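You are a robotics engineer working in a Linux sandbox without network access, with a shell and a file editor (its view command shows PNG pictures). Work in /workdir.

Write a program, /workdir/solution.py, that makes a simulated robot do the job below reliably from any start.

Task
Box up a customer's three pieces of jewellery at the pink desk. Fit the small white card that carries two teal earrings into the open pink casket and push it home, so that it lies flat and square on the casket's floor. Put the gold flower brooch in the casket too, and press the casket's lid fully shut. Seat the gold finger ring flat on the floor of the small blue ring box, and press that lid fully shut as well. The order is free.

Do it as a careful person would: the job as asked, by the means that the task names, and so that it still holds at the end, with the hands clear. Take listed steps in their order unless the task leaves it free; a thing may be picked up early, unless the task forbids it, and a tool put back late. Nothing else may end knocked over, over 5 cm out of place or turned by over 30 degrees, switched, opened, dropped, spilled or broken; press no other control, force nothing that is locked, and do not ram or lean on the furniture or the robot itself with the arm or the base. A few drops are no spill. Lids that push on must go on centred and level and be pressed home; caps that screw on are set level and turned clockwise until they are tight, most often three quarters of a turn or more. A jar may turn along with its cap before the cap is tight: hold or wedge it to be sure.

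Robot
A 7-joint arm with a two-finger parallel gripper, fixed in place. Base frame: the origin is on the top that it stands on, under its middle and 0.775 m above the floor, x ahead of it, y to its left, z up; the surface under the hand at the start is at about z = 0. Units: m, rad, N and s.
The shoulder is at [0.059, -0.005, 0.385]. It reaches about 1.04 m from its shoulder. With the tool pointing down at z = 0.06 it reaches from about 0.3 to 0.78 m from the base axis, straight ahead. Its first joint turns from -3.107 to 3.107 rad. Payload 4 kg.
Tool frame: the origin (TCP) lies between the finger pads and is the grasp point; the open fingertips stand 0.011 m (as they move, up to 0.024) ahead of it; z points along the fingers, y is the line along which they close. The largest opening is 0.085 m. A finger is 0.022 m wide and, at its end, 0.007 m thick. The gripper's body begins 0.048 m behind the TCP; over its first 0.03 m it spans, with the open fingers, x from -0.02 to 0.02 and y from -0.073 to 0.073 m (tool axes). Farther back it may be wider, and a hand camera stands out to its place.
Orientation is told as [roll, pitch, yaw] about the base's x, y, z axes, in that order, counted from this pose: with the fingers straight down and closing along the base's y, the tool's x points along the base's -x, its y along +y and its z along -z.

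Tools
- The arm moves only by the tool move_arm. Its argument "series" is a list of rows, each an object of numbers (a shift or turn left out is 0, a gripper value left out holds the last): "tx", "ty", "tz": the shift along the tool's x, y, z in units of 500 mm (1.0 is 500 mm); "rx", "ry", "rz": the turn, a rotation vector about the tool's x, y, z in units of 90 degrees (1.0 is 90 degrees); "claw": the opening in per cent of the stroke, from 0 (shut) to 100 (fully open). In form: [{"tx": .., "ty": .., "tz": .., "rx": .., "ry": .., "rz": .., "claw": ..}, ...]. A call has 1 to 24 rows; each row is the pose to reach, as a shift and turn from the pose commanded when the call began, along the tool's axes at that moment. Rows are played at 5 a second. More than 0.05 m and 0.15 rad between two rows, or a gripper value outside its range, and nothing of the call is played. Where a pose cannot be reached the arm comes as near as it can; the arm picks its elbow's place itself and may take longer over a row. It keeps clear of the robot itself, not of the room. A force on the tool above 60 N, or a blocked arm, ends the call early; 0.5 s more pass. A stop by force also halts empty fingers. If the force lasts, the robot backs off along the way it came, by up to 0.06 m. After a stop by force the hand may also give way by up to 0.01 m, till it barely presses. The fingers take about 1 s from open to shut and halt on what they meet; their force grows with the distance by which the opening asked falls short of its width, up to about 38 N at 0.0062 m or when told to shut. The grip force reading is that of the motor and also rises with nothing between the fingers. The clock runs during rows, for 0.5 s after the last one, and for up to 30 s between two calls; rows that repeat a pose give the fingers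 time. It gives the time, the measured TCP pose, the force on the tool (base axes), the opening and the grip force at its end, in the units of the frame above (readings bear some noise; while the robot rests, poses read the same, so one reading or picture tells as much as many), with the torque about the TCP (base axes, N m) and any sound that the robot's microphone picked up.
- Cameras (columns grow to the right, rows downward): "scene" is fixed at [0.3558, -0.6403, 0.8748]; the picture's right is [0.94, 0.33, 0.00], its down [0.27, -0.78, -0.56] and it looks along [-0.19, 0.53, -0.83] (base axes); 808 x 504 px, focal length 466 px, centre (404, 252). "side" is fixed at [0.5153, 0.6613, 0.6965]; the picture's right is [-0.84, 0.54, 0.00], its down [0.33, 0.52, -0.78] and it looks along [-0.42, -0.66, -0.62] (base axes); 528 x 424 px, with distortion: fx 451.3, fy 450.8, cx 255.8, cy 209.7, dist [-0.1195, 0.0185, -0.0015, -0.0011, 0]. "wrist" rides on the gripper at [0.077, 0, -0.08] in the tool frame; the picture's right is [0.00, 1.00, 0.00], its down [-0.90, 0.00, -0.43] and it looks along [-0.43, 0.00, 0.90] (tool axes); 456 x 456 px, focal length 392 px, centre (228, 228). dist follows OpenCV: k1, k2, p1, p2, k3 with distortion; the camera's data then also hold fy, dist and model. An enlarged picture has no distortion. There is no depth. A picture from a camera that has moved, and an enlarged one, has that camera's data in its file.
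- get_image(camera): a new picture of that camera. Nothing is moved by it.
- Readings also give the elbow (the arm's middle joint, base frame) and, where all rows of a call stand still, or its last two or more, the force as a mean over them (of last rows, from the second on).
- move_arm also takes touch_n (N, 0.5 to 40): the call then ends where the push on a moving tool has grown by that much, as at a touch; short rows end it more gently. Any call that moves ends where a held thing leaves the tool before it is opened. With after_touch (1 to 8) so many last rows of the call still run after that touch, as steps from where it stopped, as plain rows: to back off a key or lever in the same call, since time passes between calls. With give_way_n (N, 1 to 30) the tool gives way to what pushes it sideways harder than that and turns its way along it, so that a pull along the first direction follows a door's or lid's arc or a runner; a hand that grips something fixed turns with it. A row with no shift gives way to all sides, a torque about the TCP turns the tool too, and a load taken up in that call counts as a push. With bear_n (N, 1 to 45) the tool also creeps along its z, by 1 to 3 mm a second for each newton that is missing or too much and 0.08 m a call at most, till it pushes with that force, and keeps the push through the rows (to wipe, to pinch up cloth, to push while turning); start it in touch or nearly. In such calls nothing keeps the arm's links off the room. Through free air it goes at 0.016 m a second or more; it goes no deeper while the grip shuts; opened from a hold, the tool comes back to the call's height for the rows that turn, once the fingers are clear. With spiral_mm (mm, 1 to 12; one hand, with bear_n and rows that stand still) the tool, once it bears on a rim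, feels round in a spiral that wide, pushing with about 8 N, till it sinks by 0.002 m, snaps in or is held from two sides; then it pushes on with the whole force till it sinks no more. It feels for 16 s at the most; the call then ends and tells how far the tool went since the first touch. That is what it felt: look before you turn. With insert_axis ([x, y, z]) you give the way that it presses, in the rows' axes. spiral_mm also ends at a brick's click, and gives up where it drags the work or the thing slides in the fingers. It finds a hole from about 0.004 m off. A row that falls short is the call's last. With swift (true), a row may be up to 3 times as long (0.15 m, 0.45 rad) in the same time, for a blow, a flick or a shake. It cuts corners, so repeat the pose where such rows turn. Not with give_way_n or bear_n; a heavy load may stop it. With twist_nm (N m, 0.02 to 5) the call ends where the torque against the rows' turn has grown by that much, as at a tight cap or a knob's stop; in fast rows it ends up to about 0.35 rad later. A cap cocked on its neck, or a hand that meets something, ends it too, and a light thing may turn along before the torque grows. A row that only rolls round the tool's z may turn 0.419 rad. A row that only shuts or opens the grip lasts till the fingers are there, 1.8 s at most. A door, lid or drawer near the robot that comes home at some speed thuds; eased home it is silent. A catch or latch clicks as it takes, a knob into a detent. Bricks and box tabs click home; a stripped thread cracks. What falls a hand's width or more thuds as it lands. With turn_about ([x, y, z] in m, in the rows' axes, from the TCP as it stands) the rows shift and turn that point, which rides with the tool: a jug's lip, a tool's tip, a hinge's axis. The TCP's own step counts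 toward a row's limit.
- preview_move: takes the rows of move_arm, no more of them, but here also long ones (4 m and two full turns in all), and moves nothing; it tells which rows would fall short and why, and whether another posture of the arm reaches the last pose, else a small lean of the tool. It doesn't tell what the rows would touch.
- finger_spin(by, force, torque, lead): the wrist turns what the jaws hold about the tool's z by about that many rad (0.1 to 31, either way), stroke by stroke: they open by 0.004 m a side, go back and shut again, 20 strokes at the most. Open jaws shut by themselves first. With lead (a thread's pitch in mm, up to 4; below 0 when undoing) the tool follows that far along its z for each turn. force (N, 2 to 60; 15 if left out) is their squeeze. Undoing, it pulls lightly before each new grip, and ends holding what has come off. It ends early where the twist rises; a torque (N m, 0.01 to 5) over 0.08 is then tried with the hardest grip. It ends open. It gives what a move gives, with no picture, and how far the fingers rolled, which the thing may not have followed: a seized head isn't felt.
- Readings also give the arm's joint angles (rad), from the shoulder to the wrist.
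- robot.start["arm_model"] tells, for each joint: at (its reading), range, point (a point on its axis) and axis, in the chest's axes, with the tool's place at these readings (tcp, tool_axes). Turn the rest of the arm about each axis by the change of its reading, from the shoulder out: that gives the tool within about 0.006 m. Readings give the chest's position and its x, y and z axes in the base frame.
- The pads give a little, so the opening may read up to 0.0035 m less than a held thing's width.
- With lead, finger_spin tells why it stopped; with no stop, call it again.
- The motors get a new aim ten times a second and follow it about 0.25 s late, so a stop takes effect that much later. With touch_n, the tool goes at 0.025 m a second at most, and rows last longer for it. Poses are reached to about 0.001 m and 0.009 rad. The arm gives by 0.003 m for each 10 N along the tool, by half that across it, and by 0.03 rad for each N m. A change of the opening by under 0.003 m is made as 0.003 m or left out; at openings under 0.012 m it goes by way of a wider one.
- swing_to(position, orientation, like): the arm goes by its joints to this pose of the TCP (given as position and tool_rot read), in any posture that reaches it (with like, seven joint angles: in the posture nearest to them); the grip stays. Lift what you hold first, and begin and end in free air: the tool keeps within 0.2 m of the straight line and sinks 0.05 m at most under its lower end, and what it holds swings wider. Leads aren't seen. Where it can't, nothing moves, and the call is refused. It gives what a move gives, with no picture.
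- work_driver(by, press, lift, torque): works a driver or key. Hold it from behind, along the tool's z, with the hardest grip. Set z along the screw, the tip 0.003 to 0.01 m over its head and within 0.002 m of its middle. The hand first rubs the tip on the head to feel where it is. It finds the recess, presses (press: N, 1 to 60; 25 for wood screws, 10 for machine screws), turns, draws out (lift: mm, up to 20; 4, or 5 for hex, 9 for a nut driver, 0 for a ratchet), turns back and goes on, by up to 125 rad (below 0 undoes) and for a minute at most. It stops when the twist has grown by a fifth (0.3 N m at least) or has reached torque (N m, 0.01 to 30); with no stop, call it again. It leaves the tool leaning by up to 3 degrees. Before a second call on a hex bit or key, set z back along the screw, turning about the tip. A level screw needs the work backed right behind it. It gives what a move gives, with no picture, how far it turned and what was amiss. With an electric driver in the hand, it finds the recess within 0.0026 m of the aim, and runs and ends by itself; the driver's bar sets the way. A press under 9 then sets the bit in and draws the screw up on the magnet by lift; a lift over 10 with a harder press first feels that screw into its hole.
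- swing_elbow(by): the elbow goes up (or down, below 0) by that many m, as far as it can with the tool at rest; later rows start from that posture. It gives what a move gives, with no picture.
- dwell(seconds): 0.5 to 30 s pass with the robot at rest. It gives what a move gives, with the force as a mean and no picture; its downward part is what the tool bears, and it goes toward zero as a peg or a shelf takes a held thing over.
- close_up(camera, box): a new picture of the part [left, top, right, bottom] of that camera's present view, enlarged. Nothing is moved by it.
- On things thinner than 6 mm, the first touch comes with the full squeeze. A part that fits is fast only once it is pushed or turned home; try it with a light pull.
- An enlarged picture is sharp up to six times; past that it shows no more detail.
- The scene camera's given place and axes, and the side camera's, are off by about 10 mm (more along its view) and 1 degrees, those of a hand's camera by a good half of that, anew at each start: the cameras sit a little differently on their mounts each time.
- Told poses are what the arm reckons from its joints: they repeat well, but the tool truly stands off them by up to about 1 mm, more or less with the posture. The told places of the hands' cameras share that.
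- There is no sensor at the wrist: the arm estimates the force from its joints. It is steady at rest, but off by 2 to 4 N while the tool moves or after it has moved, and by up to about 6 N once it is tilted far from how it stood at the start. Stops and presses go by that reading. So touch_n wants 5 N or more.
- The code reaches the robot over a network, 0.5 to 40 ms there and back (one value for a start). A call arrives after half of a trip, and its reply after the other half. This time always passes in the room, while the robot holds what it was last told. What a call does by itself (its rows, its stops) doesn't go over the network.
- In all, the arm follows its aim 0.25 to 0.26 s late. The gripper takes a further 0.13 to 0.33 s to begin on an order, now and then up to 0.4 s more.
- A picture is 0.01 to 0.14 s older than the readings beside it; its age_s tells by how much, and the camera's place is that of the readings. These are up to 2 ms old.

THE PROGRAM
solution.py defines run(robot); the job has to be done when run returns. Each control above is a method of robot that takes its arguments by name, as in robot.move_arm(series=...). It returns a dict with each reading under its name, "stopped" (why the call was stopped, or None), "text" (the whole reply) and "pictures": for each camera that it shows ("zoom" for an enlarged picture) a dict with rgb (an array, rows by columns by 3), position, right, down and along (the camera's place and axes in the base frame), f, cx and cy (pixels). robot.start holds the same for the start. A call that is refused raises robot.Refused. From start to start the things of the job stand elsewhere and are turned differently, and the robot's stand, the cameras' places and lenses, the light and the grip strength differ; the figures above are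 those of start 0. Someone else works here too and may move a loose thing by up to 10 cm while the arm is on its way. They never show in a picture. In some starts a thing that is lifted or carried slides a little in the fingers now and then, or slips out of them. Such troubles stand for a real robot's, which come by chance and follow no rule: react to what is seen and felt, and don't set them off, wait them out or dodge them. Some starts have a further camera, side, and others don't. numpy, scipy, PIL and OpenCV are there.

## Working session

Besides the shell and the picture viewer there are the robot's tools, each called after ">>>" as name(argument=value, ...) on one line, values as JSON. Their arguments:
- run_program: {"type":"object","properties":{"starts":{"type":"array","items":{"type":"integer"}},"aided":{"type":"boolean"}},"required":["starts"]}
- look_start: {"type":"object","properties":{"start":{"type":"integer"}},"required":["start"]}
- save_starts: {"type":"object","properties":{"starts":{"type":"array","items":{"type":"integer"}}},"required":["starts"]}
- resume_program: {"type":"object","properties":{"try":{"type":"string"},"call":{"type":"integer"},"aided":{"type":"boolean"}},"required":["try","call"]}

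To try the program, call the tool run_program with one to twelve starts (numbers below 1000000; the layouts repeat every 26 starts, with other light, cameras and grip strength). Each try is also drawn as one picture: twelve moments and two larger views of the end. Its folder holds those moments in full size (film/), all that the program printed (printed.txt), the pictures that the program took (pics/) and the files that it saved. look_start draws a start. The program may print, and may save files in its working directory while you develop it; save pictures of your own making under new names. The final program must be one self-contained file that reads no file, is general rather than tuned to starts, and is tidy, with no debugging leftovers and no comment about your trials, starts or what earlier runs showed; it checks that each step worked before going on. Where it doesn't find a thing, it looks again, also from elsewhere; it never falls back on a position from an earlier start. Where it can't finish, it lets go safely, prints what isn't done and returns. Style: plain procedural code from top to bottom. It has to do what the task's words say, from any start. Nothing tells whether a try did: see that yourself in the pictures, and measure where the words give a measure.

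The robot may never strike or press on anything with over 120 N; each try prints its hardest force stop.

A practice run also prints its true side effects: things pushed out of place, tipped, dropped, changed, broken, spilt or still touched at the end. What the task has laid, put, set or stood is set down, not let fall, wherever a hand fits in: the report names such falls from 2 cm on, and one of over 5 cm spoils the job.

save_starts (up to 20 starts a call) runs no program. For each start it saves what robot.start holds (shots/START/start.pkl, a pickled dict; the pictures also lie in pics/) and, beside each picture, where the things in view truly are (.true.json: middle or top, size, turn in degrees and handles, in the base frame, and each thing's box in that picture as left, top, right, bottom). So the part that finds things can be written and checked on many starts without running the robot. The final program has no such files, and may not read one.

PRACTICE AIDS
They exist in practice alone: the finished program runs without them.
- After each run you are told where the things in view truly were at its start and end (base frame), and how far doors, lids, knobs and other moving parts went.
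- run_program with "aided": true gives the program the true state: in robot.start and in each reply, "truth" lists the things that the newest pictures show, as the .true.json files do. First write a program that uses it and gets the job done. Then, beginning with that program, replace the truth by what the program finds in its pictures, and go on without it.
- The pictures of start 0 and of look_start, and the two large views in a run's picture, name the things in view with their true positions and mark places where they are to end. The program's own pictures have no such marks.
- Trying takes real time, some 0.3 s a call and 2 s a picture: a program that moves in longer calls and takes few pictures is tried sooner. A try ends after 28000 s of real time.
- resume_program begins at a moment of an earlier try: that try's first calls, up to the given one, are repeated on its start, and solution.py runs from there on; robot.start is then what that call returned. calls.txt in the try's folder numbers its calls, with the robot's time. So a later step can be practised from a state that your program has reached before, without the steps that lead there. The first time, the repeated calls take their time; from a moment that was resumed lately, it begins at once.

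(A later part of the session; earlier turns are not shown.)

>>> run_program(starts=[23,109,114,22,2,14,8,1], aided=true)

```text
start 23: the program ran to its end; ended at 306 s after 206 calls; force stops 0; side effects: none; picture: runs/037_start23/film.png
truly, at the start (base frame, m): drop earring card middle [0.33, 0.24, 0.005], turned -63.0 degrees; pink trinket casket top [0.099, 0.283, 0.024], turned 45.0 degrees; flower brooch middle [-0.085, 0.239, 0.005], turned -40.0 degrees; pink trinket casket lid middle [0.054, 0.327, 0.078], turned to 100.0 degrees (shut 0.0, open 100.0); finger ring middle [0.139, 0.218, 0.003], turned -20.0 degrees; blue ring box top [0.191, 0.403, 0.012], turned -45.0 degrees; blue ring box lid middle [0.219, 0.431, 0.043], turned to 100.0 degrees (shut 0.0, open 100.0); wire bead necklace middle [0.03, 0.643, 0.163], turned -115.0 degrees; marker cap middle [-0.114, 0.497, 0.164], turned -45.0 degrees; wire bead necklace middle [0.077, 0.676, 0.172], turned -25.0 degrees; hand gel cap middle [0.11, 0.569, 0.097], turned -45.0 degrees; wire bead necklace middle [0.097, 0.667, 0.163], turned -25.0 degrees; wire bead necklace middle [0.026, 0.7, 0.181], turned 155.0 degrees; wire bead necklace middle [0.006, 0.709, 0.181], turned 155.0 degrees; rose picture tile middle [0.229, 0.586, 0.14], turned -37.0 degrees; pompom pen middle [-0.153, 0.508, 0.103], turned -45.0 degrees
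truly, at the end (base frame, m): drop earring card middle [0.106, 0.29, 0.029], turned -135.0 degrees; pink trinket casket top [0.097, 0.282, 0.024], turned 45.0 degrees; flower brooch middle [0.076, 0.255, 0.029], turned -110.0 degrees; pink trinket casket lid middle [0.098, 0.281, 0.057], turned to -0.0 degrees (shut 0.0, open 100.0); blue ring box top [0.192, 0.402, 0.012], turned -45.0 degrees; blue ring box lid middle [0.192, 0.402, 0.033], turned to -0.0 degrees (shut 0.0, open 100.0); trinket casket middle [0.097, 0.282, 0.02], turned 45.0 degrees; card terminal ok key middle [0.031, 0.389, 0.02], slid to -0.0 (shut 0.0, open 0.003); ring box middle [0.192, 0.402, 0.01], turned -45.0 degrees; card terminal middle [0.046, 0.442, 0.021], turned -37.0 degrees; marker cap middle [-0.114, 0.497, 0.164], turned -45.0 degrees; size marker middle [-0.05, 0.411, 0.009], turned 5.0 degrees; owl picture tile middle [0.306, 0.509, 0.14], turned -48.0 degrees; hand gel cap middle [0.11, 0.569, 0.097], turned -45.0 degrees; size marker middle [-0.026, 0.455, 0.009], turned -25.0 degrees; church picture tile middle [0.384, 0.431, 0.14], turned -43.0 degrees
truly, parts that move: pink trinket casket lid turns from 0 (shut) to 100 (open) degrees: 100 at the start, -0 to 100 on the way, -0 at the end; blue ring box lid turns from 0 (shut) to 100 (open) degrees: 100 at the start, -0 to 100 on the way, -0 at the end; card terminal ok key slides from 0 (shut) to 3 (open) mm: -0 at the start, -0 to -0 on the way, -0 at the end; cash register seven key slides from 0 (shut) to 3 (open) mm: -0 at the start, -0 to -0 on the way, -0 at the end; cash register four key slides from 0 (shut) to 3 (open) mm: -0 at the start, -0 to -0 on the way, -0 at the end; cash register eight key slides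 from 0 (shut) to 3 (open) mm: -0 at the start, -0 to -0 on the way, -0 at the end; cash register one key slides from 0 (shut) to 3 (open) mm: -0 at the start, -0 to -0 on the way, -0 at the end; cash register five key slides from 0 (shut) to 3 (open) mm: -0 at the start, -0 to -0 on the way, -0 at the end
[157] pack: the card slipped out of the fingers
[206] All three pieces are packed and both lids are shut.

start 109: the program ran to its end; ended at 375 s after 265 calls; force stops 0; side effects: none; picture: runs/037_start109/film.png
truly, at the start (base frame, m): drop earring card middle [0.226, -0.248, 0.005], turned -135.0 degrees; pink trinket casket top [0.283, -0.099, 0.024], turned -45.0 degrees; flower brooch middle [0.238, 0.109, 0.005], turned 36.0 degrees; pink trinket casket lid middle [0.327, -0.055, 0.078], turned to 100.0 degrees (shut 0.0, open 100.0); finger ring middle [0.446, -0.231, 0.003], turned -58.0 degrees; blue ring box top [0.403, -0.191, 0.012], turned -135.0 degrees; blue ring box lid middle [0.431, -0.219, 0.043], turned to 100.0 degrees (shut 0.0, open 100.0); church picture tile middle [0.431, -0.384, 0.14], turned -133.0 degrees; cash register four key middle [0.5, -0.433, 0.142], slid to -0.0 (shut 0.0, open 0.003); cash register seven key middle [0.529, -0.403, 0.155], slid to -0.0 (shut 0.0, open 0.003); cash register one key middle [0.47, -0.463, 0.129], slid to -0.0 (shut 0.0, open 0.003); owl picture tile middle [0.509, -0.306, 0.14], turned -138.0 degrees; cash register five key middle [0.529, -0.462, 0.142], slid to -0.0 (shut 0.0, open 0.003); cash register eight key middle [0.559, -0.433, 0.155], slid to -0.0 (shut 0.0, open 0.003); cash register two key middle [0.499, -0.492, 0.129], slid to -0.0 (shut 0.0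, open 0.003); lace box lid middle [0.492, -0.306, 0.082], turned -133.0 degrees
truly, at the end (base frame, m): drop earring card middle [0.291, -0.108, 0.029], turned 135.0 degrees; pink trinket casket top [0.283, -0.099, 0.024], turned -45.0 degrees; flower brooch middle [0.256, -0.076, 0.029], turned -61.0 degrees; pink trinket casket lid middle [0.283, -0.099, 0.057], turned to -0.0 degrees (shut 0.0, open 100.0); finger ring middle [0.404, -0.19, 0.015], turned -135.0 degrees; blue ring box top [0.403, -0.19, 0.012], turned -135.0 degrees; blue ring box lid middle [0.403, -0.19, 0.033], turned to -0.0 degrees (shut 0.0, open 100.0); trinket casket middle [0.283, -0.099, 0.02], turned -45.0 degrees; card terminal ok key middle [0.389, -0.031, 0.02], slid to -0.0 (shut 0.0, open 0.003); ring box middle [0.403, -0.19, 0.01], turned -135.0 degrees; card terminal middle [0.442, -0.046, 0.021], turned -127.0 degrees; marker cap middle [0.497, 0.114, 0.164], turned -135.0 degrees; owl picture tile middle [0.509, -0.306, 0.14], turned -138.0 degrees; size marker middle [0.411, 0.05, 0.009], turned -85.0 degrees; hand gel cap middle [0.569, -0.111, 0.097], turned -135.0 degrees; size marker middle [0.455, 0.026, 0.009], turned -115.0 degrees
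truly, parts that move: pink trinket casket lid turns from 0 (shut) to 100 (open) degrees: 100 at the start, -0 to 100 on the way, -0 at the end; blue ring box lid turns from 0 (shut) to 100 (open) degrees: 100 at the start, -0 to 100 on the way, -0 at the end; cash register four key slides from 0 (shut) to 3 (open) mm: -0 at the start, -0 to -0 on the way, -0 at the end; cash register seven key slides from 0 (shut) to 3 (open) mm: -0 at the start, -0 to -0 on the way, -0 at the end; cash register one key slides from 0 (shut) to 3 (open) mm: -0 at the start, -0 to -0 on the way, -0 at the end; cash register five key slides from 0 (shut) to 3 (open) mm: -0 at the start, -0 to -0 on the way, -0 at the end; cash register eight key slides from 0 (shut) to 3 (open) mm: -0 at the start, -0 to -0 on the way, -0 at the end; cash register two key slides from 0 (shut) to 3 (open) mm: -0 at the start, -0 to -0 on the way, -0 at the end
[105] pack: the fingers closed to 0 mm, which is not the ring
[265] All three pieces are packed and both lids are shut.

start 114: the program ran to its end; ended at 279 s after 199 calls; force stops 0; side effects: none; picture: runs/037_start114/film.png
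truly, at the start (base frame, m): drop earring card middle [0.316, -0.262, 0.005], turned 145.0 degrees; pink trinket casket top [0.283, -0.099, 0.024], turned -45.0 degrees; flower brooch middle [0.294, 0.181, 0.005], turned 44.0 degrees; pink trinket casket lid middle [0.327, -0.055, 0.078], turned to 100.0 degrees (shut 0.0, open 100.0); finger ring middle [0.263, -0.226, 0.003], turned 102.0 degrees; blue ring box top [0.403, -0.191, 0.012], turned -135.0 degrees; blue ring box lid middle [0.431, -0.219, 0.043], turned to 100.0 degrees (shut 0.0, open 100.0); marker cap middle [0.497, 0.114, 0.164], turned -135.0 degrees; pompom pen middle [0.508, 0.153, 0.103], turned -135.0 degrees; pencil middle [0.527, 0.124, 0.079], turned -135.0 degrees; marker pen middle [0.497, 0.114, 0.087], turned -135.0 degrees; wire bead necklace middle [0.643, -0.03, 0.163], turned 155.0 degrees; pen pot middle [0.506, 0.134, 0.055], turned -135.0 degrees; wire bead necklace middle [0.709, -0.006, 0.181], turned 65.0 degrees; wire bead necklace middle [0.7, -0.026, 0.181], turned 65.0 degrees; lattice basket middle [0.424, 0.194, 0.061], turned -135.0 degrees
truly, at the end (base frame, m): drop earring card middle [0.29, -0.107, 0.029], turned 135.0 degrees; pink trinket casket top [0.282, -0.098, 0.024], turned -45.0 degrees; flower brooch middle [0.258, -0.073, 0.029], turned -13.0 degrees; pink trinket casket lid middle [0.282, -0.098, 0.057], turned to -0.0 degrees (shut 0.0, open 100.0); finger ring middle [0.403, -0.192, 0.015], turned 137.0 degrees; blue ring box top [0.403, -0.191, 0.012], turned -135.0 degrees; blue ring box lid middle [0.403, -0.191, 0.033], turned to -0.0 degrees (shut 0.0, open 100.0); trinket casket middle [0.282, -0.098, 0.02], turned -45.0 degrees;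 card terminal ok key middle [0.389, -0.031, 0.02], slid to -0.0 (shut 0.0, open 0.003); ring box middle [0.403, -0.191, 0.01], turned -135.0 degrees; card terminal middle [0.442, -0.046, 0.021], turned -127.0 degrees; marker cap middle [0.497, 0.114, 0.164], turned -135.0 degrees; owl picture tile middle [0.509, -0.306, 0.14], turned -138.0 degrees; size marker middle [0.411, 0.05, 0.009], turned -85.0 degrees; hand gel cap middle [0.569, -0.11, 0.097], turned -135.0 degrees; size marker middle [0.455, 0.026, 0.009], turned -115.0 degrees
truly, parts that move: pink trinket casket lid turns from 0 (shut) to 100 (open) degrees: 100 at the start, -0 to 100 on the way, -0 at the end; blue ring box lid turns from 0 (shut) to 100 (open) degrees: 100 at the start, -0 to 100 on the way, -0 at the end; card terminal ok key slides from 0 (shut) to 3 (open) mm: -0 at the start, -0 to -0 on the way, -0 at the end; cash register seven key slides from 0 (shut) to 3 (open) mm: -0 at the start, -0 to -0 on the way, -0 at the end; cash register four key slides from 0 (shut) to 3 (open) mm: -0 at the start, -0 to -0 on the way, -0 at the end; cash register eight key slides from 0 (shut) to 3 (open) mm: -0 at the start, -0 to -0 on the way, -0 at the end; cash register five key slides from 0 (shut) to 3 (open) mm: -0 at the start, -0 to -0 on the way, -0 at the end; cash register six key slides from 0 (shut) to 3 (open) mm: -0 at the start, -0 to -0 on the way, -0 at the end
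[199] All three pieces are packed and both lids are shut.

start 22: the program ran to its end; ended at 302 s after 216 calls; force stops 0; side effects: none; picture: runs/037_start22/film.png
truly, at the start (base frame, m): drop earring card middle [0.005, -0.189, 0.005], turned -87.0 degrees; pink trinket casket top [0.13, -0.27, 0.024], turned -90.0 degrees; flower brooch middle [0.234, -0.117, 0.005], turned 170.0 degrees; pink trinket casket lid middle [0.193, -0.27, 0.078], turned to 100.0 degrees (shut 0.0, open 100.0); finger ring middle [0.018, -0.326, 0.003], turned -45.0 degrees; blue ring box top [0.15, -0.42, 0.012], turned 180.0 degrees; blue ring box lid middle [0.15, -0.46, 0.043], turned to 100.0 degrees (shut 0.0, open 100.0); hand gel cap middle [0.324, -0.48, 0.097], turned 180.0 degrees; marker cap middle [0.432, -0.271, 0.164], turned 180.0 degrees; rose picture tile middle [0.253, -0.576, 0.14], turned -172.0 degrees; wire bead necklace middle [0.433, -0.476, 0.163], turned 110.0 degrees; owl picture tile middle [0.143, -0.576, 0.14], turned 177.0 degrees; wire bead necklace middle [0.403, -0.54, 0.163], turned -160.0 degrees; wire bead necklace middle [0.423, -0.533, 0.172], turned -160.0 degrees; card terminal middle [0.28, -0.345, 0.021], turned -172.0 degrees; card terminal ok key middle [0.253, -0.297, 0.02], slid to -0.0 (shut 0.0, open 0.003)
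truly, at the end (base frame, m): drop earring card middle [0.131, -0.28, 0.029], turned -91.0 degrees; pink trinket casket top [0.13, -0.269, 0.024], turned -90.0 degrees; flower brooch middle [0.135, -0.233, 0.029], turned 67.0 degrees; pink trinket casket lid middle [0.13, -0.269, 0.057], turned to -0.0 degrees (shut 0.0, open 100.0); finger ring middle [0.147, -0.421, 0.015], turned -25.0 degrees; blue ring box top [0.148, -0.421, 0.012], turned 180.0 degrees; blue ring box lid middle [0.148, -0.42, 0.033], turned to -0.0 degrees (shut 0.0, open 100.0); trinket casket middle [0.13, -0.269, 0.02], turned -90.0 degrees; card terminal ok key middle [0.253, -0.297, 0.02], slid to -0.0 (shut 0.0, open 0.003); ring box middle [0.148, -0.421, 0.01], turned 180.0 degrees; card terminal middle [0.28, -0.345, 0.021], turned -172.0 degrees; marker cap middle [0.432, -0.271, 0.164], turned 180.0 degrees; size marker middle [0.326, -0.256, 0.009], turned -130.0 degrees; owl picture tile middle [0.143, -0.576, 0.14], turned 177.0 degrees; hand gel cap middle [0.324, -0.48, 0.097], turned 180.0 degrees; size marker middle [0.34, -0.303, 0.009], turned -160.0 degrees
truly, parts that move: pink trinket casket lid turns from 0 (shut) to 100 (open) degrees: 100 at the start, -0 to 100 on the way, -0 at the end; blue ring box lid turns from 0 (shut) to 100 (open) degrees: 100 at the start, -0 to 100 on the way, -0 at the end; card terminal ok key slides from 0 (shut) to 3 (open) mm: -0 at the start, -0 to -0 on the way, -0 at the end; cash register seven key slides from 0 (shut) to 3 (open) mm: -0 at the start, -0 to -0 on the way, -0 at the end; cash register four key slides from 0 (shut) to 3 (open) mm: -0 at the start, -0 to -0 on the way, -0 at the end; cash register one key slides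 from 0 (shut) to 3 (open) mm: -0 at the start, -0 to -0 on the way, -0 at the end; cash register eight key slides from 0 (shut) to 3 (open) mm: -0 at the start, -0 to -0 on the way, -0 at the end; cash register five key slides from 0 (shut) to 3 (open) mm: -0 at the start, -0 to -0 on the way, -0 at the end
[158] pack: the fingers met something over the card
[216] All three pieces are packed and both lids are shut.

start 2: the program ran to its end; ended at 358 s after 250 calls; force stops 0; side effects: none; picture: runs/037_start2/film.png
truly, at the start (base frame, m): drop earring card middle [0.229, -0.235, 0.005], turned 21.0 degrees; pink trinket casket top [0.283, -0.099, 0.024], turned -45.0 degrees; flower brooch middle [0.332, 0.0, 0.005], turned 57.0 degrees; pink trinket casket lid middle [0.327, -0.055, 0.078], turned to 100.0 degrees (shut 0.0, open 100.0); finger ring middle [0.34, -0.339, 0.003], turned -164.0 degrees; blue ring box top [0.403, -0.191, 0.012], turned -135.0 degrees; blue ring box lid middle [0.431, -0.219, 0.043], turned to 100.0 degrees (shut 0.0, open 100.0); church picture tile middle [0.431, -0.384, 0.14], turned -133.0 degrees; cash register one key middle [0.47, -0.463, 0.129], slid to -0.0 (shut 0.0, open 0.003); cash register four key middle [0.5, -0.433, 0.142], slid to -0.0 (shut 0.0, open 0.003); cash register seven key middle [0.53, -0.403, 0.155], slid to -0.0 (shut 0.0, open 0.003); owl picture tile middle [0.509, -0.306, 0.14], turned -138.0 degrees; cash register two key middle [0.5, -0.492, 0.129], slid to -0.0 (shut 0.0, open 0.003); cash register five key middle [0.529, -0.462, 0.142], slid to -0.0 (shut 0.0, open 0.003); cash register eight key middle [0.559, -0.433, 0.155], slid to -0.0 (shut 0.0, open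 0.003); lace box lid middle [0.492, -0.306, 0.082], turned -133.0 degrees
truly, at the end (base frame, m): drop earring card middle [0.289, -0.11, 0.029], turned -45.0 degrees; pink trinket casket top [0.281, -0.101, 0.024], turned -45.0 degrees; flower brooch middle [0.254, -0.078, 0.029], turned -160.0 degrees; pink trinket casket lid middle [0.281, -0.101, 0.057], turned to -0.0 degrees (shut 0.0, open 100.0); blue ring box top [0.403, -0.191, 0.012], turned -135.0 degrees; blue ring box lid middle [0.403, -0.191, 0.033], turned to -0.0 degrees (shut 0.0, open 100.0); trinket casket middle [0.281, -0.101, 0.02], turned -45.0 degrees; card terminal ok key middle [0.389, -0.031, 0.02], slid to -0.0 (shut 0.0, open 0.003); ring box middle [0.403, -0.191, 0.01], turned -135.0 degrees; card terminal middle [0.442, -0.046, 0.021], turned -127.0 degrees; marker cap middle [0.497, 0.114, 0.164], turned -135.0 degrees; owl picture tile middle [0.509, -0.306, 0.14], turned -138.0 degrees; size marker middle [0.411, 0.05, 0.009], turned -85.0 degrees; hand gel cap middle [0.569, -0.11, 0.097], turned -135.0 degrees; church picture tile middle [0.431, -0.384, 0.14], turned -133.0 degrees; size marker middle [0.455, 0.026, 0.009], turned -115.0 degrees
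truly, parts that move: pink trinket casket lid turns from 0 (shut) to 100 (open) degrees: 100 at the start, -0 to 100 on the way, -0 at the end; blue ring box lid turns from 0 (shut) to 100 (open) degrees: 100 at the start, -0 to 100 on the way, -0 at the end; cash register one key slides from 0 (shut) to 3 (open) mm: -0 at the start, -0 to -0 on the way, -0 at the end; cash register four key slides from 0 (shut) to 3 (open) mm: -0 at the start, -0 to -0 on the way, -0 at the end; cash register seven key slides from 0 (shut) to 3 (open) mm: -0 at the start, -0 to -0 on the way, -0 at the end; cash register two key slides from 0 (shut) to 3 (open) mm: -0 at the start, -0 to -0 on the way, -0 at the end; cash register five key slides from 0 (shut) to 3 (open) mm: -0 at the start, -0 to -0 on the way, -0 at the end; cash register eight key slides from 0 (shut) to 3 (open) mm: -0 at the start, -0 to -0 on the way, -0 at the end
[76] pack: the fingers closed to 0 mm, which is not the ring
[196] pack: the card slipped out of the fingers
[250] All three pieces are packed and both lids are shut.

start 14: the program ran to its end; ended at 275 s after 195 calls; force stops 0; side effects: none; picture: runs/037_start14/film.png
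truly, at the start (base frame, m): drop earring card middle [0.226, -0.291, 0.005], turned -56.0 degrees; pink trinket casket top [0.283, -0.099, 0.024], turned -45.0 degrees; flower brooch middle [0.162, -0.011, 0.005], turned 111.0 degrees; pink trinket casket lid middle [0.327, -0.055, 0.078], turned to 100.0 degrees (shut 0.0, open 100.0); finger ring middle [0.153, -0.271, 0.003], turned 53.0 degrees; blue ring box top [0.403, -0.191, 0.012], turned -135.0 degrees; blue ring box lid middle [0.431, -0.219, 0.043], turned to 100.0 degrees (shut 0.0, open 100.0); marker cap middle [0.497, 0.114, 0.164], turned -135.0 degrees; pompom pen middle [0.508, 0.153, 0.103], turned -135.0 degrees; wire bead necklace middle [0.643, -0.03, 0.163], turned 155.0 degrees; marker pen middle [0.497, 0.114, 0.087], turned -135.0 degrees; pencil middle [0.527, 0.124, 0.079], turned -135.0 degrees; wire bead necklace middle [0.676, -0.077, 0.172], turned -115.0 degrees; wire bead necklace middle [0.7, -0.026, 0.181], turned 65.0 degrees; hand gel cap middle [0.569, -0.11, 0.097], turned -135.0 degrees; wire bead necklace middle [0.709, -0.006, 0.181], turned 65.0 degrees
truly, at the end (base frame, m): drop earring card middle [0.292, -0.107, 0.029], turned -45.0 degrees; pink trinket casket top [0.283, -0.099, 0.024], turned -45.0 degrees; flower brooch middle [0.258, -0.078, 0.029], turned -24.0 degrees; pink trinket casket lid middle [0.283, -0.099, 0.057], turned to -0.0 degrees (shut 0.0, open 100.0); finger ring middle [0.405, -0.191, 0.015], turned 127.0 degrees; blue ring box top [0.403, -0.191, 0.012], turned -135.0 degrees; blue ring box lid middle [0.403, -0.19, 0.033], turned to -0.0 degrees (shut 0.0, open 100.0); trinket casket middle [0.283, -0.099, 0.02], turned -45.0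 degrees; card terminal ok key middle [0.389, -0.031, 0.02], slid to -0.0 (shut 0.0, open 0.003); ring box middle [0.403, -0.191, 0.01], turned -135.0 degrees; card terminal middle [0.442, -0.046, 0.021], turned -127.0 degrees; marker cap middle [0.497, 0.114, 0.164], turned -135.0 degrees; owl picture tile middle [0.509, -0.306, 0.14], turned -138.0 degrees; size marker middle [0.411, 0.05, 0.009], turned -85.0 degrees; hand gel cap middle [0.569, -0.11, 0.097], turned -135.0 degrees; size marker middle [0.455, 0.026, 0.009], turned -115.0 degrees
truly, parts that move: pink trinket casket lid turns from 0 (shut) to 100 (open) degrees: 100 at the start, -0 to 100 on the way, -0 at the end; blue ring box lid turns from 0 (shut) to 100 (open) degrees: 100 at the start, -0 to 100 on the way, -0 at the end; card terminal ok key slides from 0 (shut) to 3 (open) mm: -0 at the start, -0 to -0 on the way, -0 at the end; cash register seven key slides from 0 (shut) to 3 (open) mm: -0 at the start, -0 to -0 on the way, -0 at the end; cash register four key slides from 0 (shut) to 3 (open) mm: -0 at the start, -0 to -0 on the way, -0 at the end; cash register eight key slides from 0 (shut) to 3 (open) mm: -0 at the start, -0 to -0 on the way, -0 at the end; cash register one key slides from 0 (shut) to 3 (open) mm: -0 at the start, -0 to -0 on the way, -0 at the end; cash register two key slides from 0 (shut) to 3 (open) mm: -0 at the start, -0 to -0 on the way, -0 at the end
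[195] All three pieces are packed and both lids are shut.

start 8: the program ran to its end; ended at 287 s after 199 calls; force stops 0; side effects: none; picture: runs/037_start8/film.png
truly, at the start (base frame, m): drop earring card middle [0.306, -0.458, 0.005], turned 167.0 degrees; pink trinket casket top [0.283, -0.099, 0.024], turned -45.0 degrees; flower brooch middle [0.229, 0.034, 0.005], turned -40.0 degrees; pink trinket casket lid middle [0.327, -0.055, 0.078], turned to 100.0 degrees (shut 0.0, open 100.0); finger ring middle [0.221, -0.221, 0.003], turned -56.0 degrees; blue ring box top [0.403, -0.191, 0.012], turned -135.0 degrees; blue ring box lid middle [0.431, -0.219, 0.043], turned to 100.0 degrees (shut 0.0, open 100.0); church picture tile middle [0.431, -0.384, 0.14], turned -133.0 degrees; cash register four key middle [0.5, -0.433, 0.142], slid to -0.0 (shut 0.0, open 0.003); cash register one key middle [0.47, -0.463, 0.129], slid to -0.0 (shut 0.0, open 0.003); cash register seven key middle [0.53, -0.403, 0.155], slid to -0.0 (shut 0.0, open 0.003); owl picture tile middle [0.509, -0.306, 0.14], turned -138.0 degrees; cash register five key middle [0.529, -0.462, 0.142], slid to -0.0 (shut 0.0, open 0.003); cash register two key middle [0.5, -0.492, 0.129], slid to -0.0 (shut 0.0, open 0.003); cash register eight key middle [0.559, -0.433, 0.155], slid to -0.0 (shut 0.0, open 0.003); lace box lid middle [0.492, -0.306, 0.082], turned -133.0 degrees
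truly, at the end (base frame, m): drop earring card middle [0.29, -0.107, 0.029], turned 134.0 degrees; pink trinket casket top [0.283, -0.099, 0.024], turned -45.0 degrees; flower brooch middle [0.26, -0.074, 0.029], turned -158.0 degrees; pink trinket casket lid middle [0.283, -0.099, 0.057], turned to -0.0 degrees (shut 0.0, open 100.0); finger ring middle [0.403, -0.189, 0.015], turned 45.0 degrees; blue ring box top [0.403, -0.191, 0.012], turned -135.0 degrees; blue ring box lid middle [0.403, -0.191, 0.033], turned to -0.0 degrees (shut 0.0, open 100.0); trinket casket middle [0.283, -0.099, 0.02], turned -45.0 degrees; card terminal ok key middle [0.389, -0.031, 0.02], slid to -0.0 (shut 0.0, open 0.003); ring box middle [0.403, -0.191, 0.01], turned -135.0 degrees; card terminal middle [0.442, -0.046, 0.021], turned -127.0 degrees; marker cap middle [0.497, 0.114, 0.164], turned -135.0 degrees; owl picture tile middle [0.509, -0.306, 0.14], turned -138.0 degrees; size marker middle [0.411, 0.05, 0.009], turned -85.0 degrees; hand gel cap middle [0.569, -0.11, 0.097], turned -135.0 degrees; size marker middle [0.455, 0.026, 0.009], turned -115.0 degrees
truly, parts that move: pink trinket casket lid turns from 0 (shut) to 100 (open) degrees: 100 at the start, -0 to 100 on the way, -0 at the end; blue ring box lid turns from 0 (shut) to 100 (open) degrees: 100 at the start, -0 to 100 on the way, -0 at the end; cash register four key slides from 0 (shut) to 3 (open) mm: -0 at the start, -0 to -0 on the way, -0 at the end; cash register one key slides from 0 (shut) to 3 (open) mm: -0 at the start, -0 to -0 on the way, -0 at the end; cash register seven key slides from 0 (shut) to 3 (open) mm: -0 at the start, -0 to -0 on the way, -0 at the end; cash register five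 key slides from 0 (shut) to 3 (open) mm: -0 at the start, -0 to -0 on the way, -0 at the end; cash register two key slides from 0 (shut) to 3 (open) mm: -0 at the start, -0 to -0 on the way, -0 at the end; cash register eight key slides from 0 (shut) to 3 (open) mm: -0 at the start, -0 to -0 on the way, -0 at the end
[199] All three pieces are packed and both lids are shut.

start 1: the program ran to its end; ended at 273 s after 194 calls; force stops 0; side effects: none; picture: runs/037_start1/film.png
truly, at the start (base frame, m): drop earring card middle [-0.051, -0.179, 0.005], turned 20.0 degrees; pink trinket casket top [0.13, -0.27, 0.024], turned -90.0 degrees; flower brooch middle [0.285, -0.185, 0.005], turned -177.0 degrees; pink trinket casket lid middle [0.193, -0.27, 0.078], turned to 100.0 degrees (shut 0.0, open 100.0); finger ring middle [0.023, -0.313, 0.003], turned 166.0 degrees; blue ring box top [0.15, -0.42, 0.012], turned 180.0 degrees; blue ring box lid middle [0.15, -0.46, 0.043], turned to 100.0 degrees (shut 0.0, open 100.0); church picture tile middle [0.033, -0.576, 0.14], turned -178.0 degrees; owl picture tile middle [0.143, -0.576, 0.14], turned 177.0 degrees; lace box lid middle [0.132, -0.564, 0.082], turned -178.0 degrees; lace-covered box middle [0.132, -0.564, 0.041], turned -178.0 degrees; ring box middle [0.15, -0.42, 0.01], turned 180.0 degrees; pink desk middle drawer middle [-0.002, -0.37, -0.105], slid to 0.0 (shut 0.0, open 0.22); trinket casket middle [0.13, -0.27, 0.02], turned -90.0 degrees; cash register item key middle [0.047, -0.784, 0.142], slid to -0.0 (shut 0.0, open 0.003)
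truly, at the end (base frame, m): drop earring card middle [0.129, -0.281, 0.029], turned -90.0 degrees; pink trinket casket top [0.13, -0.27, 0.024], turned -90.0 degrees; flower brooch middle [0.134, -0.235, 0.029], turned 113.0 degrees; pink trinket casket lid middle [0.13, -0.27, 0.057], turned to -0.0 degrees (shut 0.0, open 100.0); finger ring middle [0.15, -0.419, 0.015], turned -179.0 degrees; blue ring box top [0.15, -0.42, 0.012], turned 180.0 degrees; blue ring box lid middle [0.15, -0.42, 0.033], turned to -0.0 degrees (shut 0.0, open 100.0); trinket casket middle [0.13, -0.27, 0.02], turned -90.0 degrees; card terminal ok key middle [0.253, -0.297, 0.02], slid to -0.0 (shut 0.0, open 0.003); ring box middle [0.15, -0.42, 0.01], turned 180.0 degrees; card terminal middle [0.28, -0.345, 0.021], turned -172.0 degrees; marker cap middle [0.432, -0.271, 0.164], turned 180.0 degrees; size marker middle [0.326, -0.256, 0.009], turned -130.0 degrees; owl picture tile middle [0.143, -0.576, 0.14], turned 177.0 degrees; hand gel cap middle [0.324, -0.48, 0.097], turned 180.0 degrees; size marker middle [0.34, -0.303, 0.009], turned -160.0 degrees
truly, parts that move: pink trinket casket lid turns from 0 (shut) to 100 (open) degrees: 100 at the start, -0 to 100 on the way, -0 at the end; blue ring box lid turns from 0 (shut) to 100 (open) degrees: 100 at the start, -0 to 100 on the way, -0 at the end; pink desk middle drawer slides from 0 (shut) to 220 (open) mm: 0 at the start, 0 to 0 on the way, 0 at the end; cash register item key slides from 0 (shut) to 3 (open) mm: -0 at the start, -0 to -0 on the way, -0 at the end; cash register clear key slides from 0 (shut) to 3 (open) mm: -0 at the start, -0 to -0 on the way, -0 at the end; cash register seven key slides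 from 0 (shut) to 3 (open) mm: -0 at the start, -0 to -0 on the way, -0 at the end; cash register four key slides from 0 (shut) to 3 (open) mm: -0 at the start, -0 to -0 on the way, -0 at the end; cash register one key slides from 0 (shut) to 3 (open) mm: -0 at the start, -0 to -0 on the way, -0 at the end
[194] All three pieces are packed and both lids are shut.
```

```bash
cd /workdir && wc -l src/*.py core.py && cat build.sh && awk 'length>120' core.py
```

```text
   186 src/a_head.py
   232 src/b_see.py
   142 src/c_map.py
   294 src/d_move.py
   266 src/e_find.py
   499 src/f_job.py
    79 src/z_dev.py
  1619 core.py
  3317 total
#!/bin/bash
cd /workdir; cat src/[a-f]_*.py > core.py
if [ "$1" = dev ]; then cat core.py src/z_dev.py $2 > solution.py; else cp core.py solution.py; fi
python3 -c "import solution"
```

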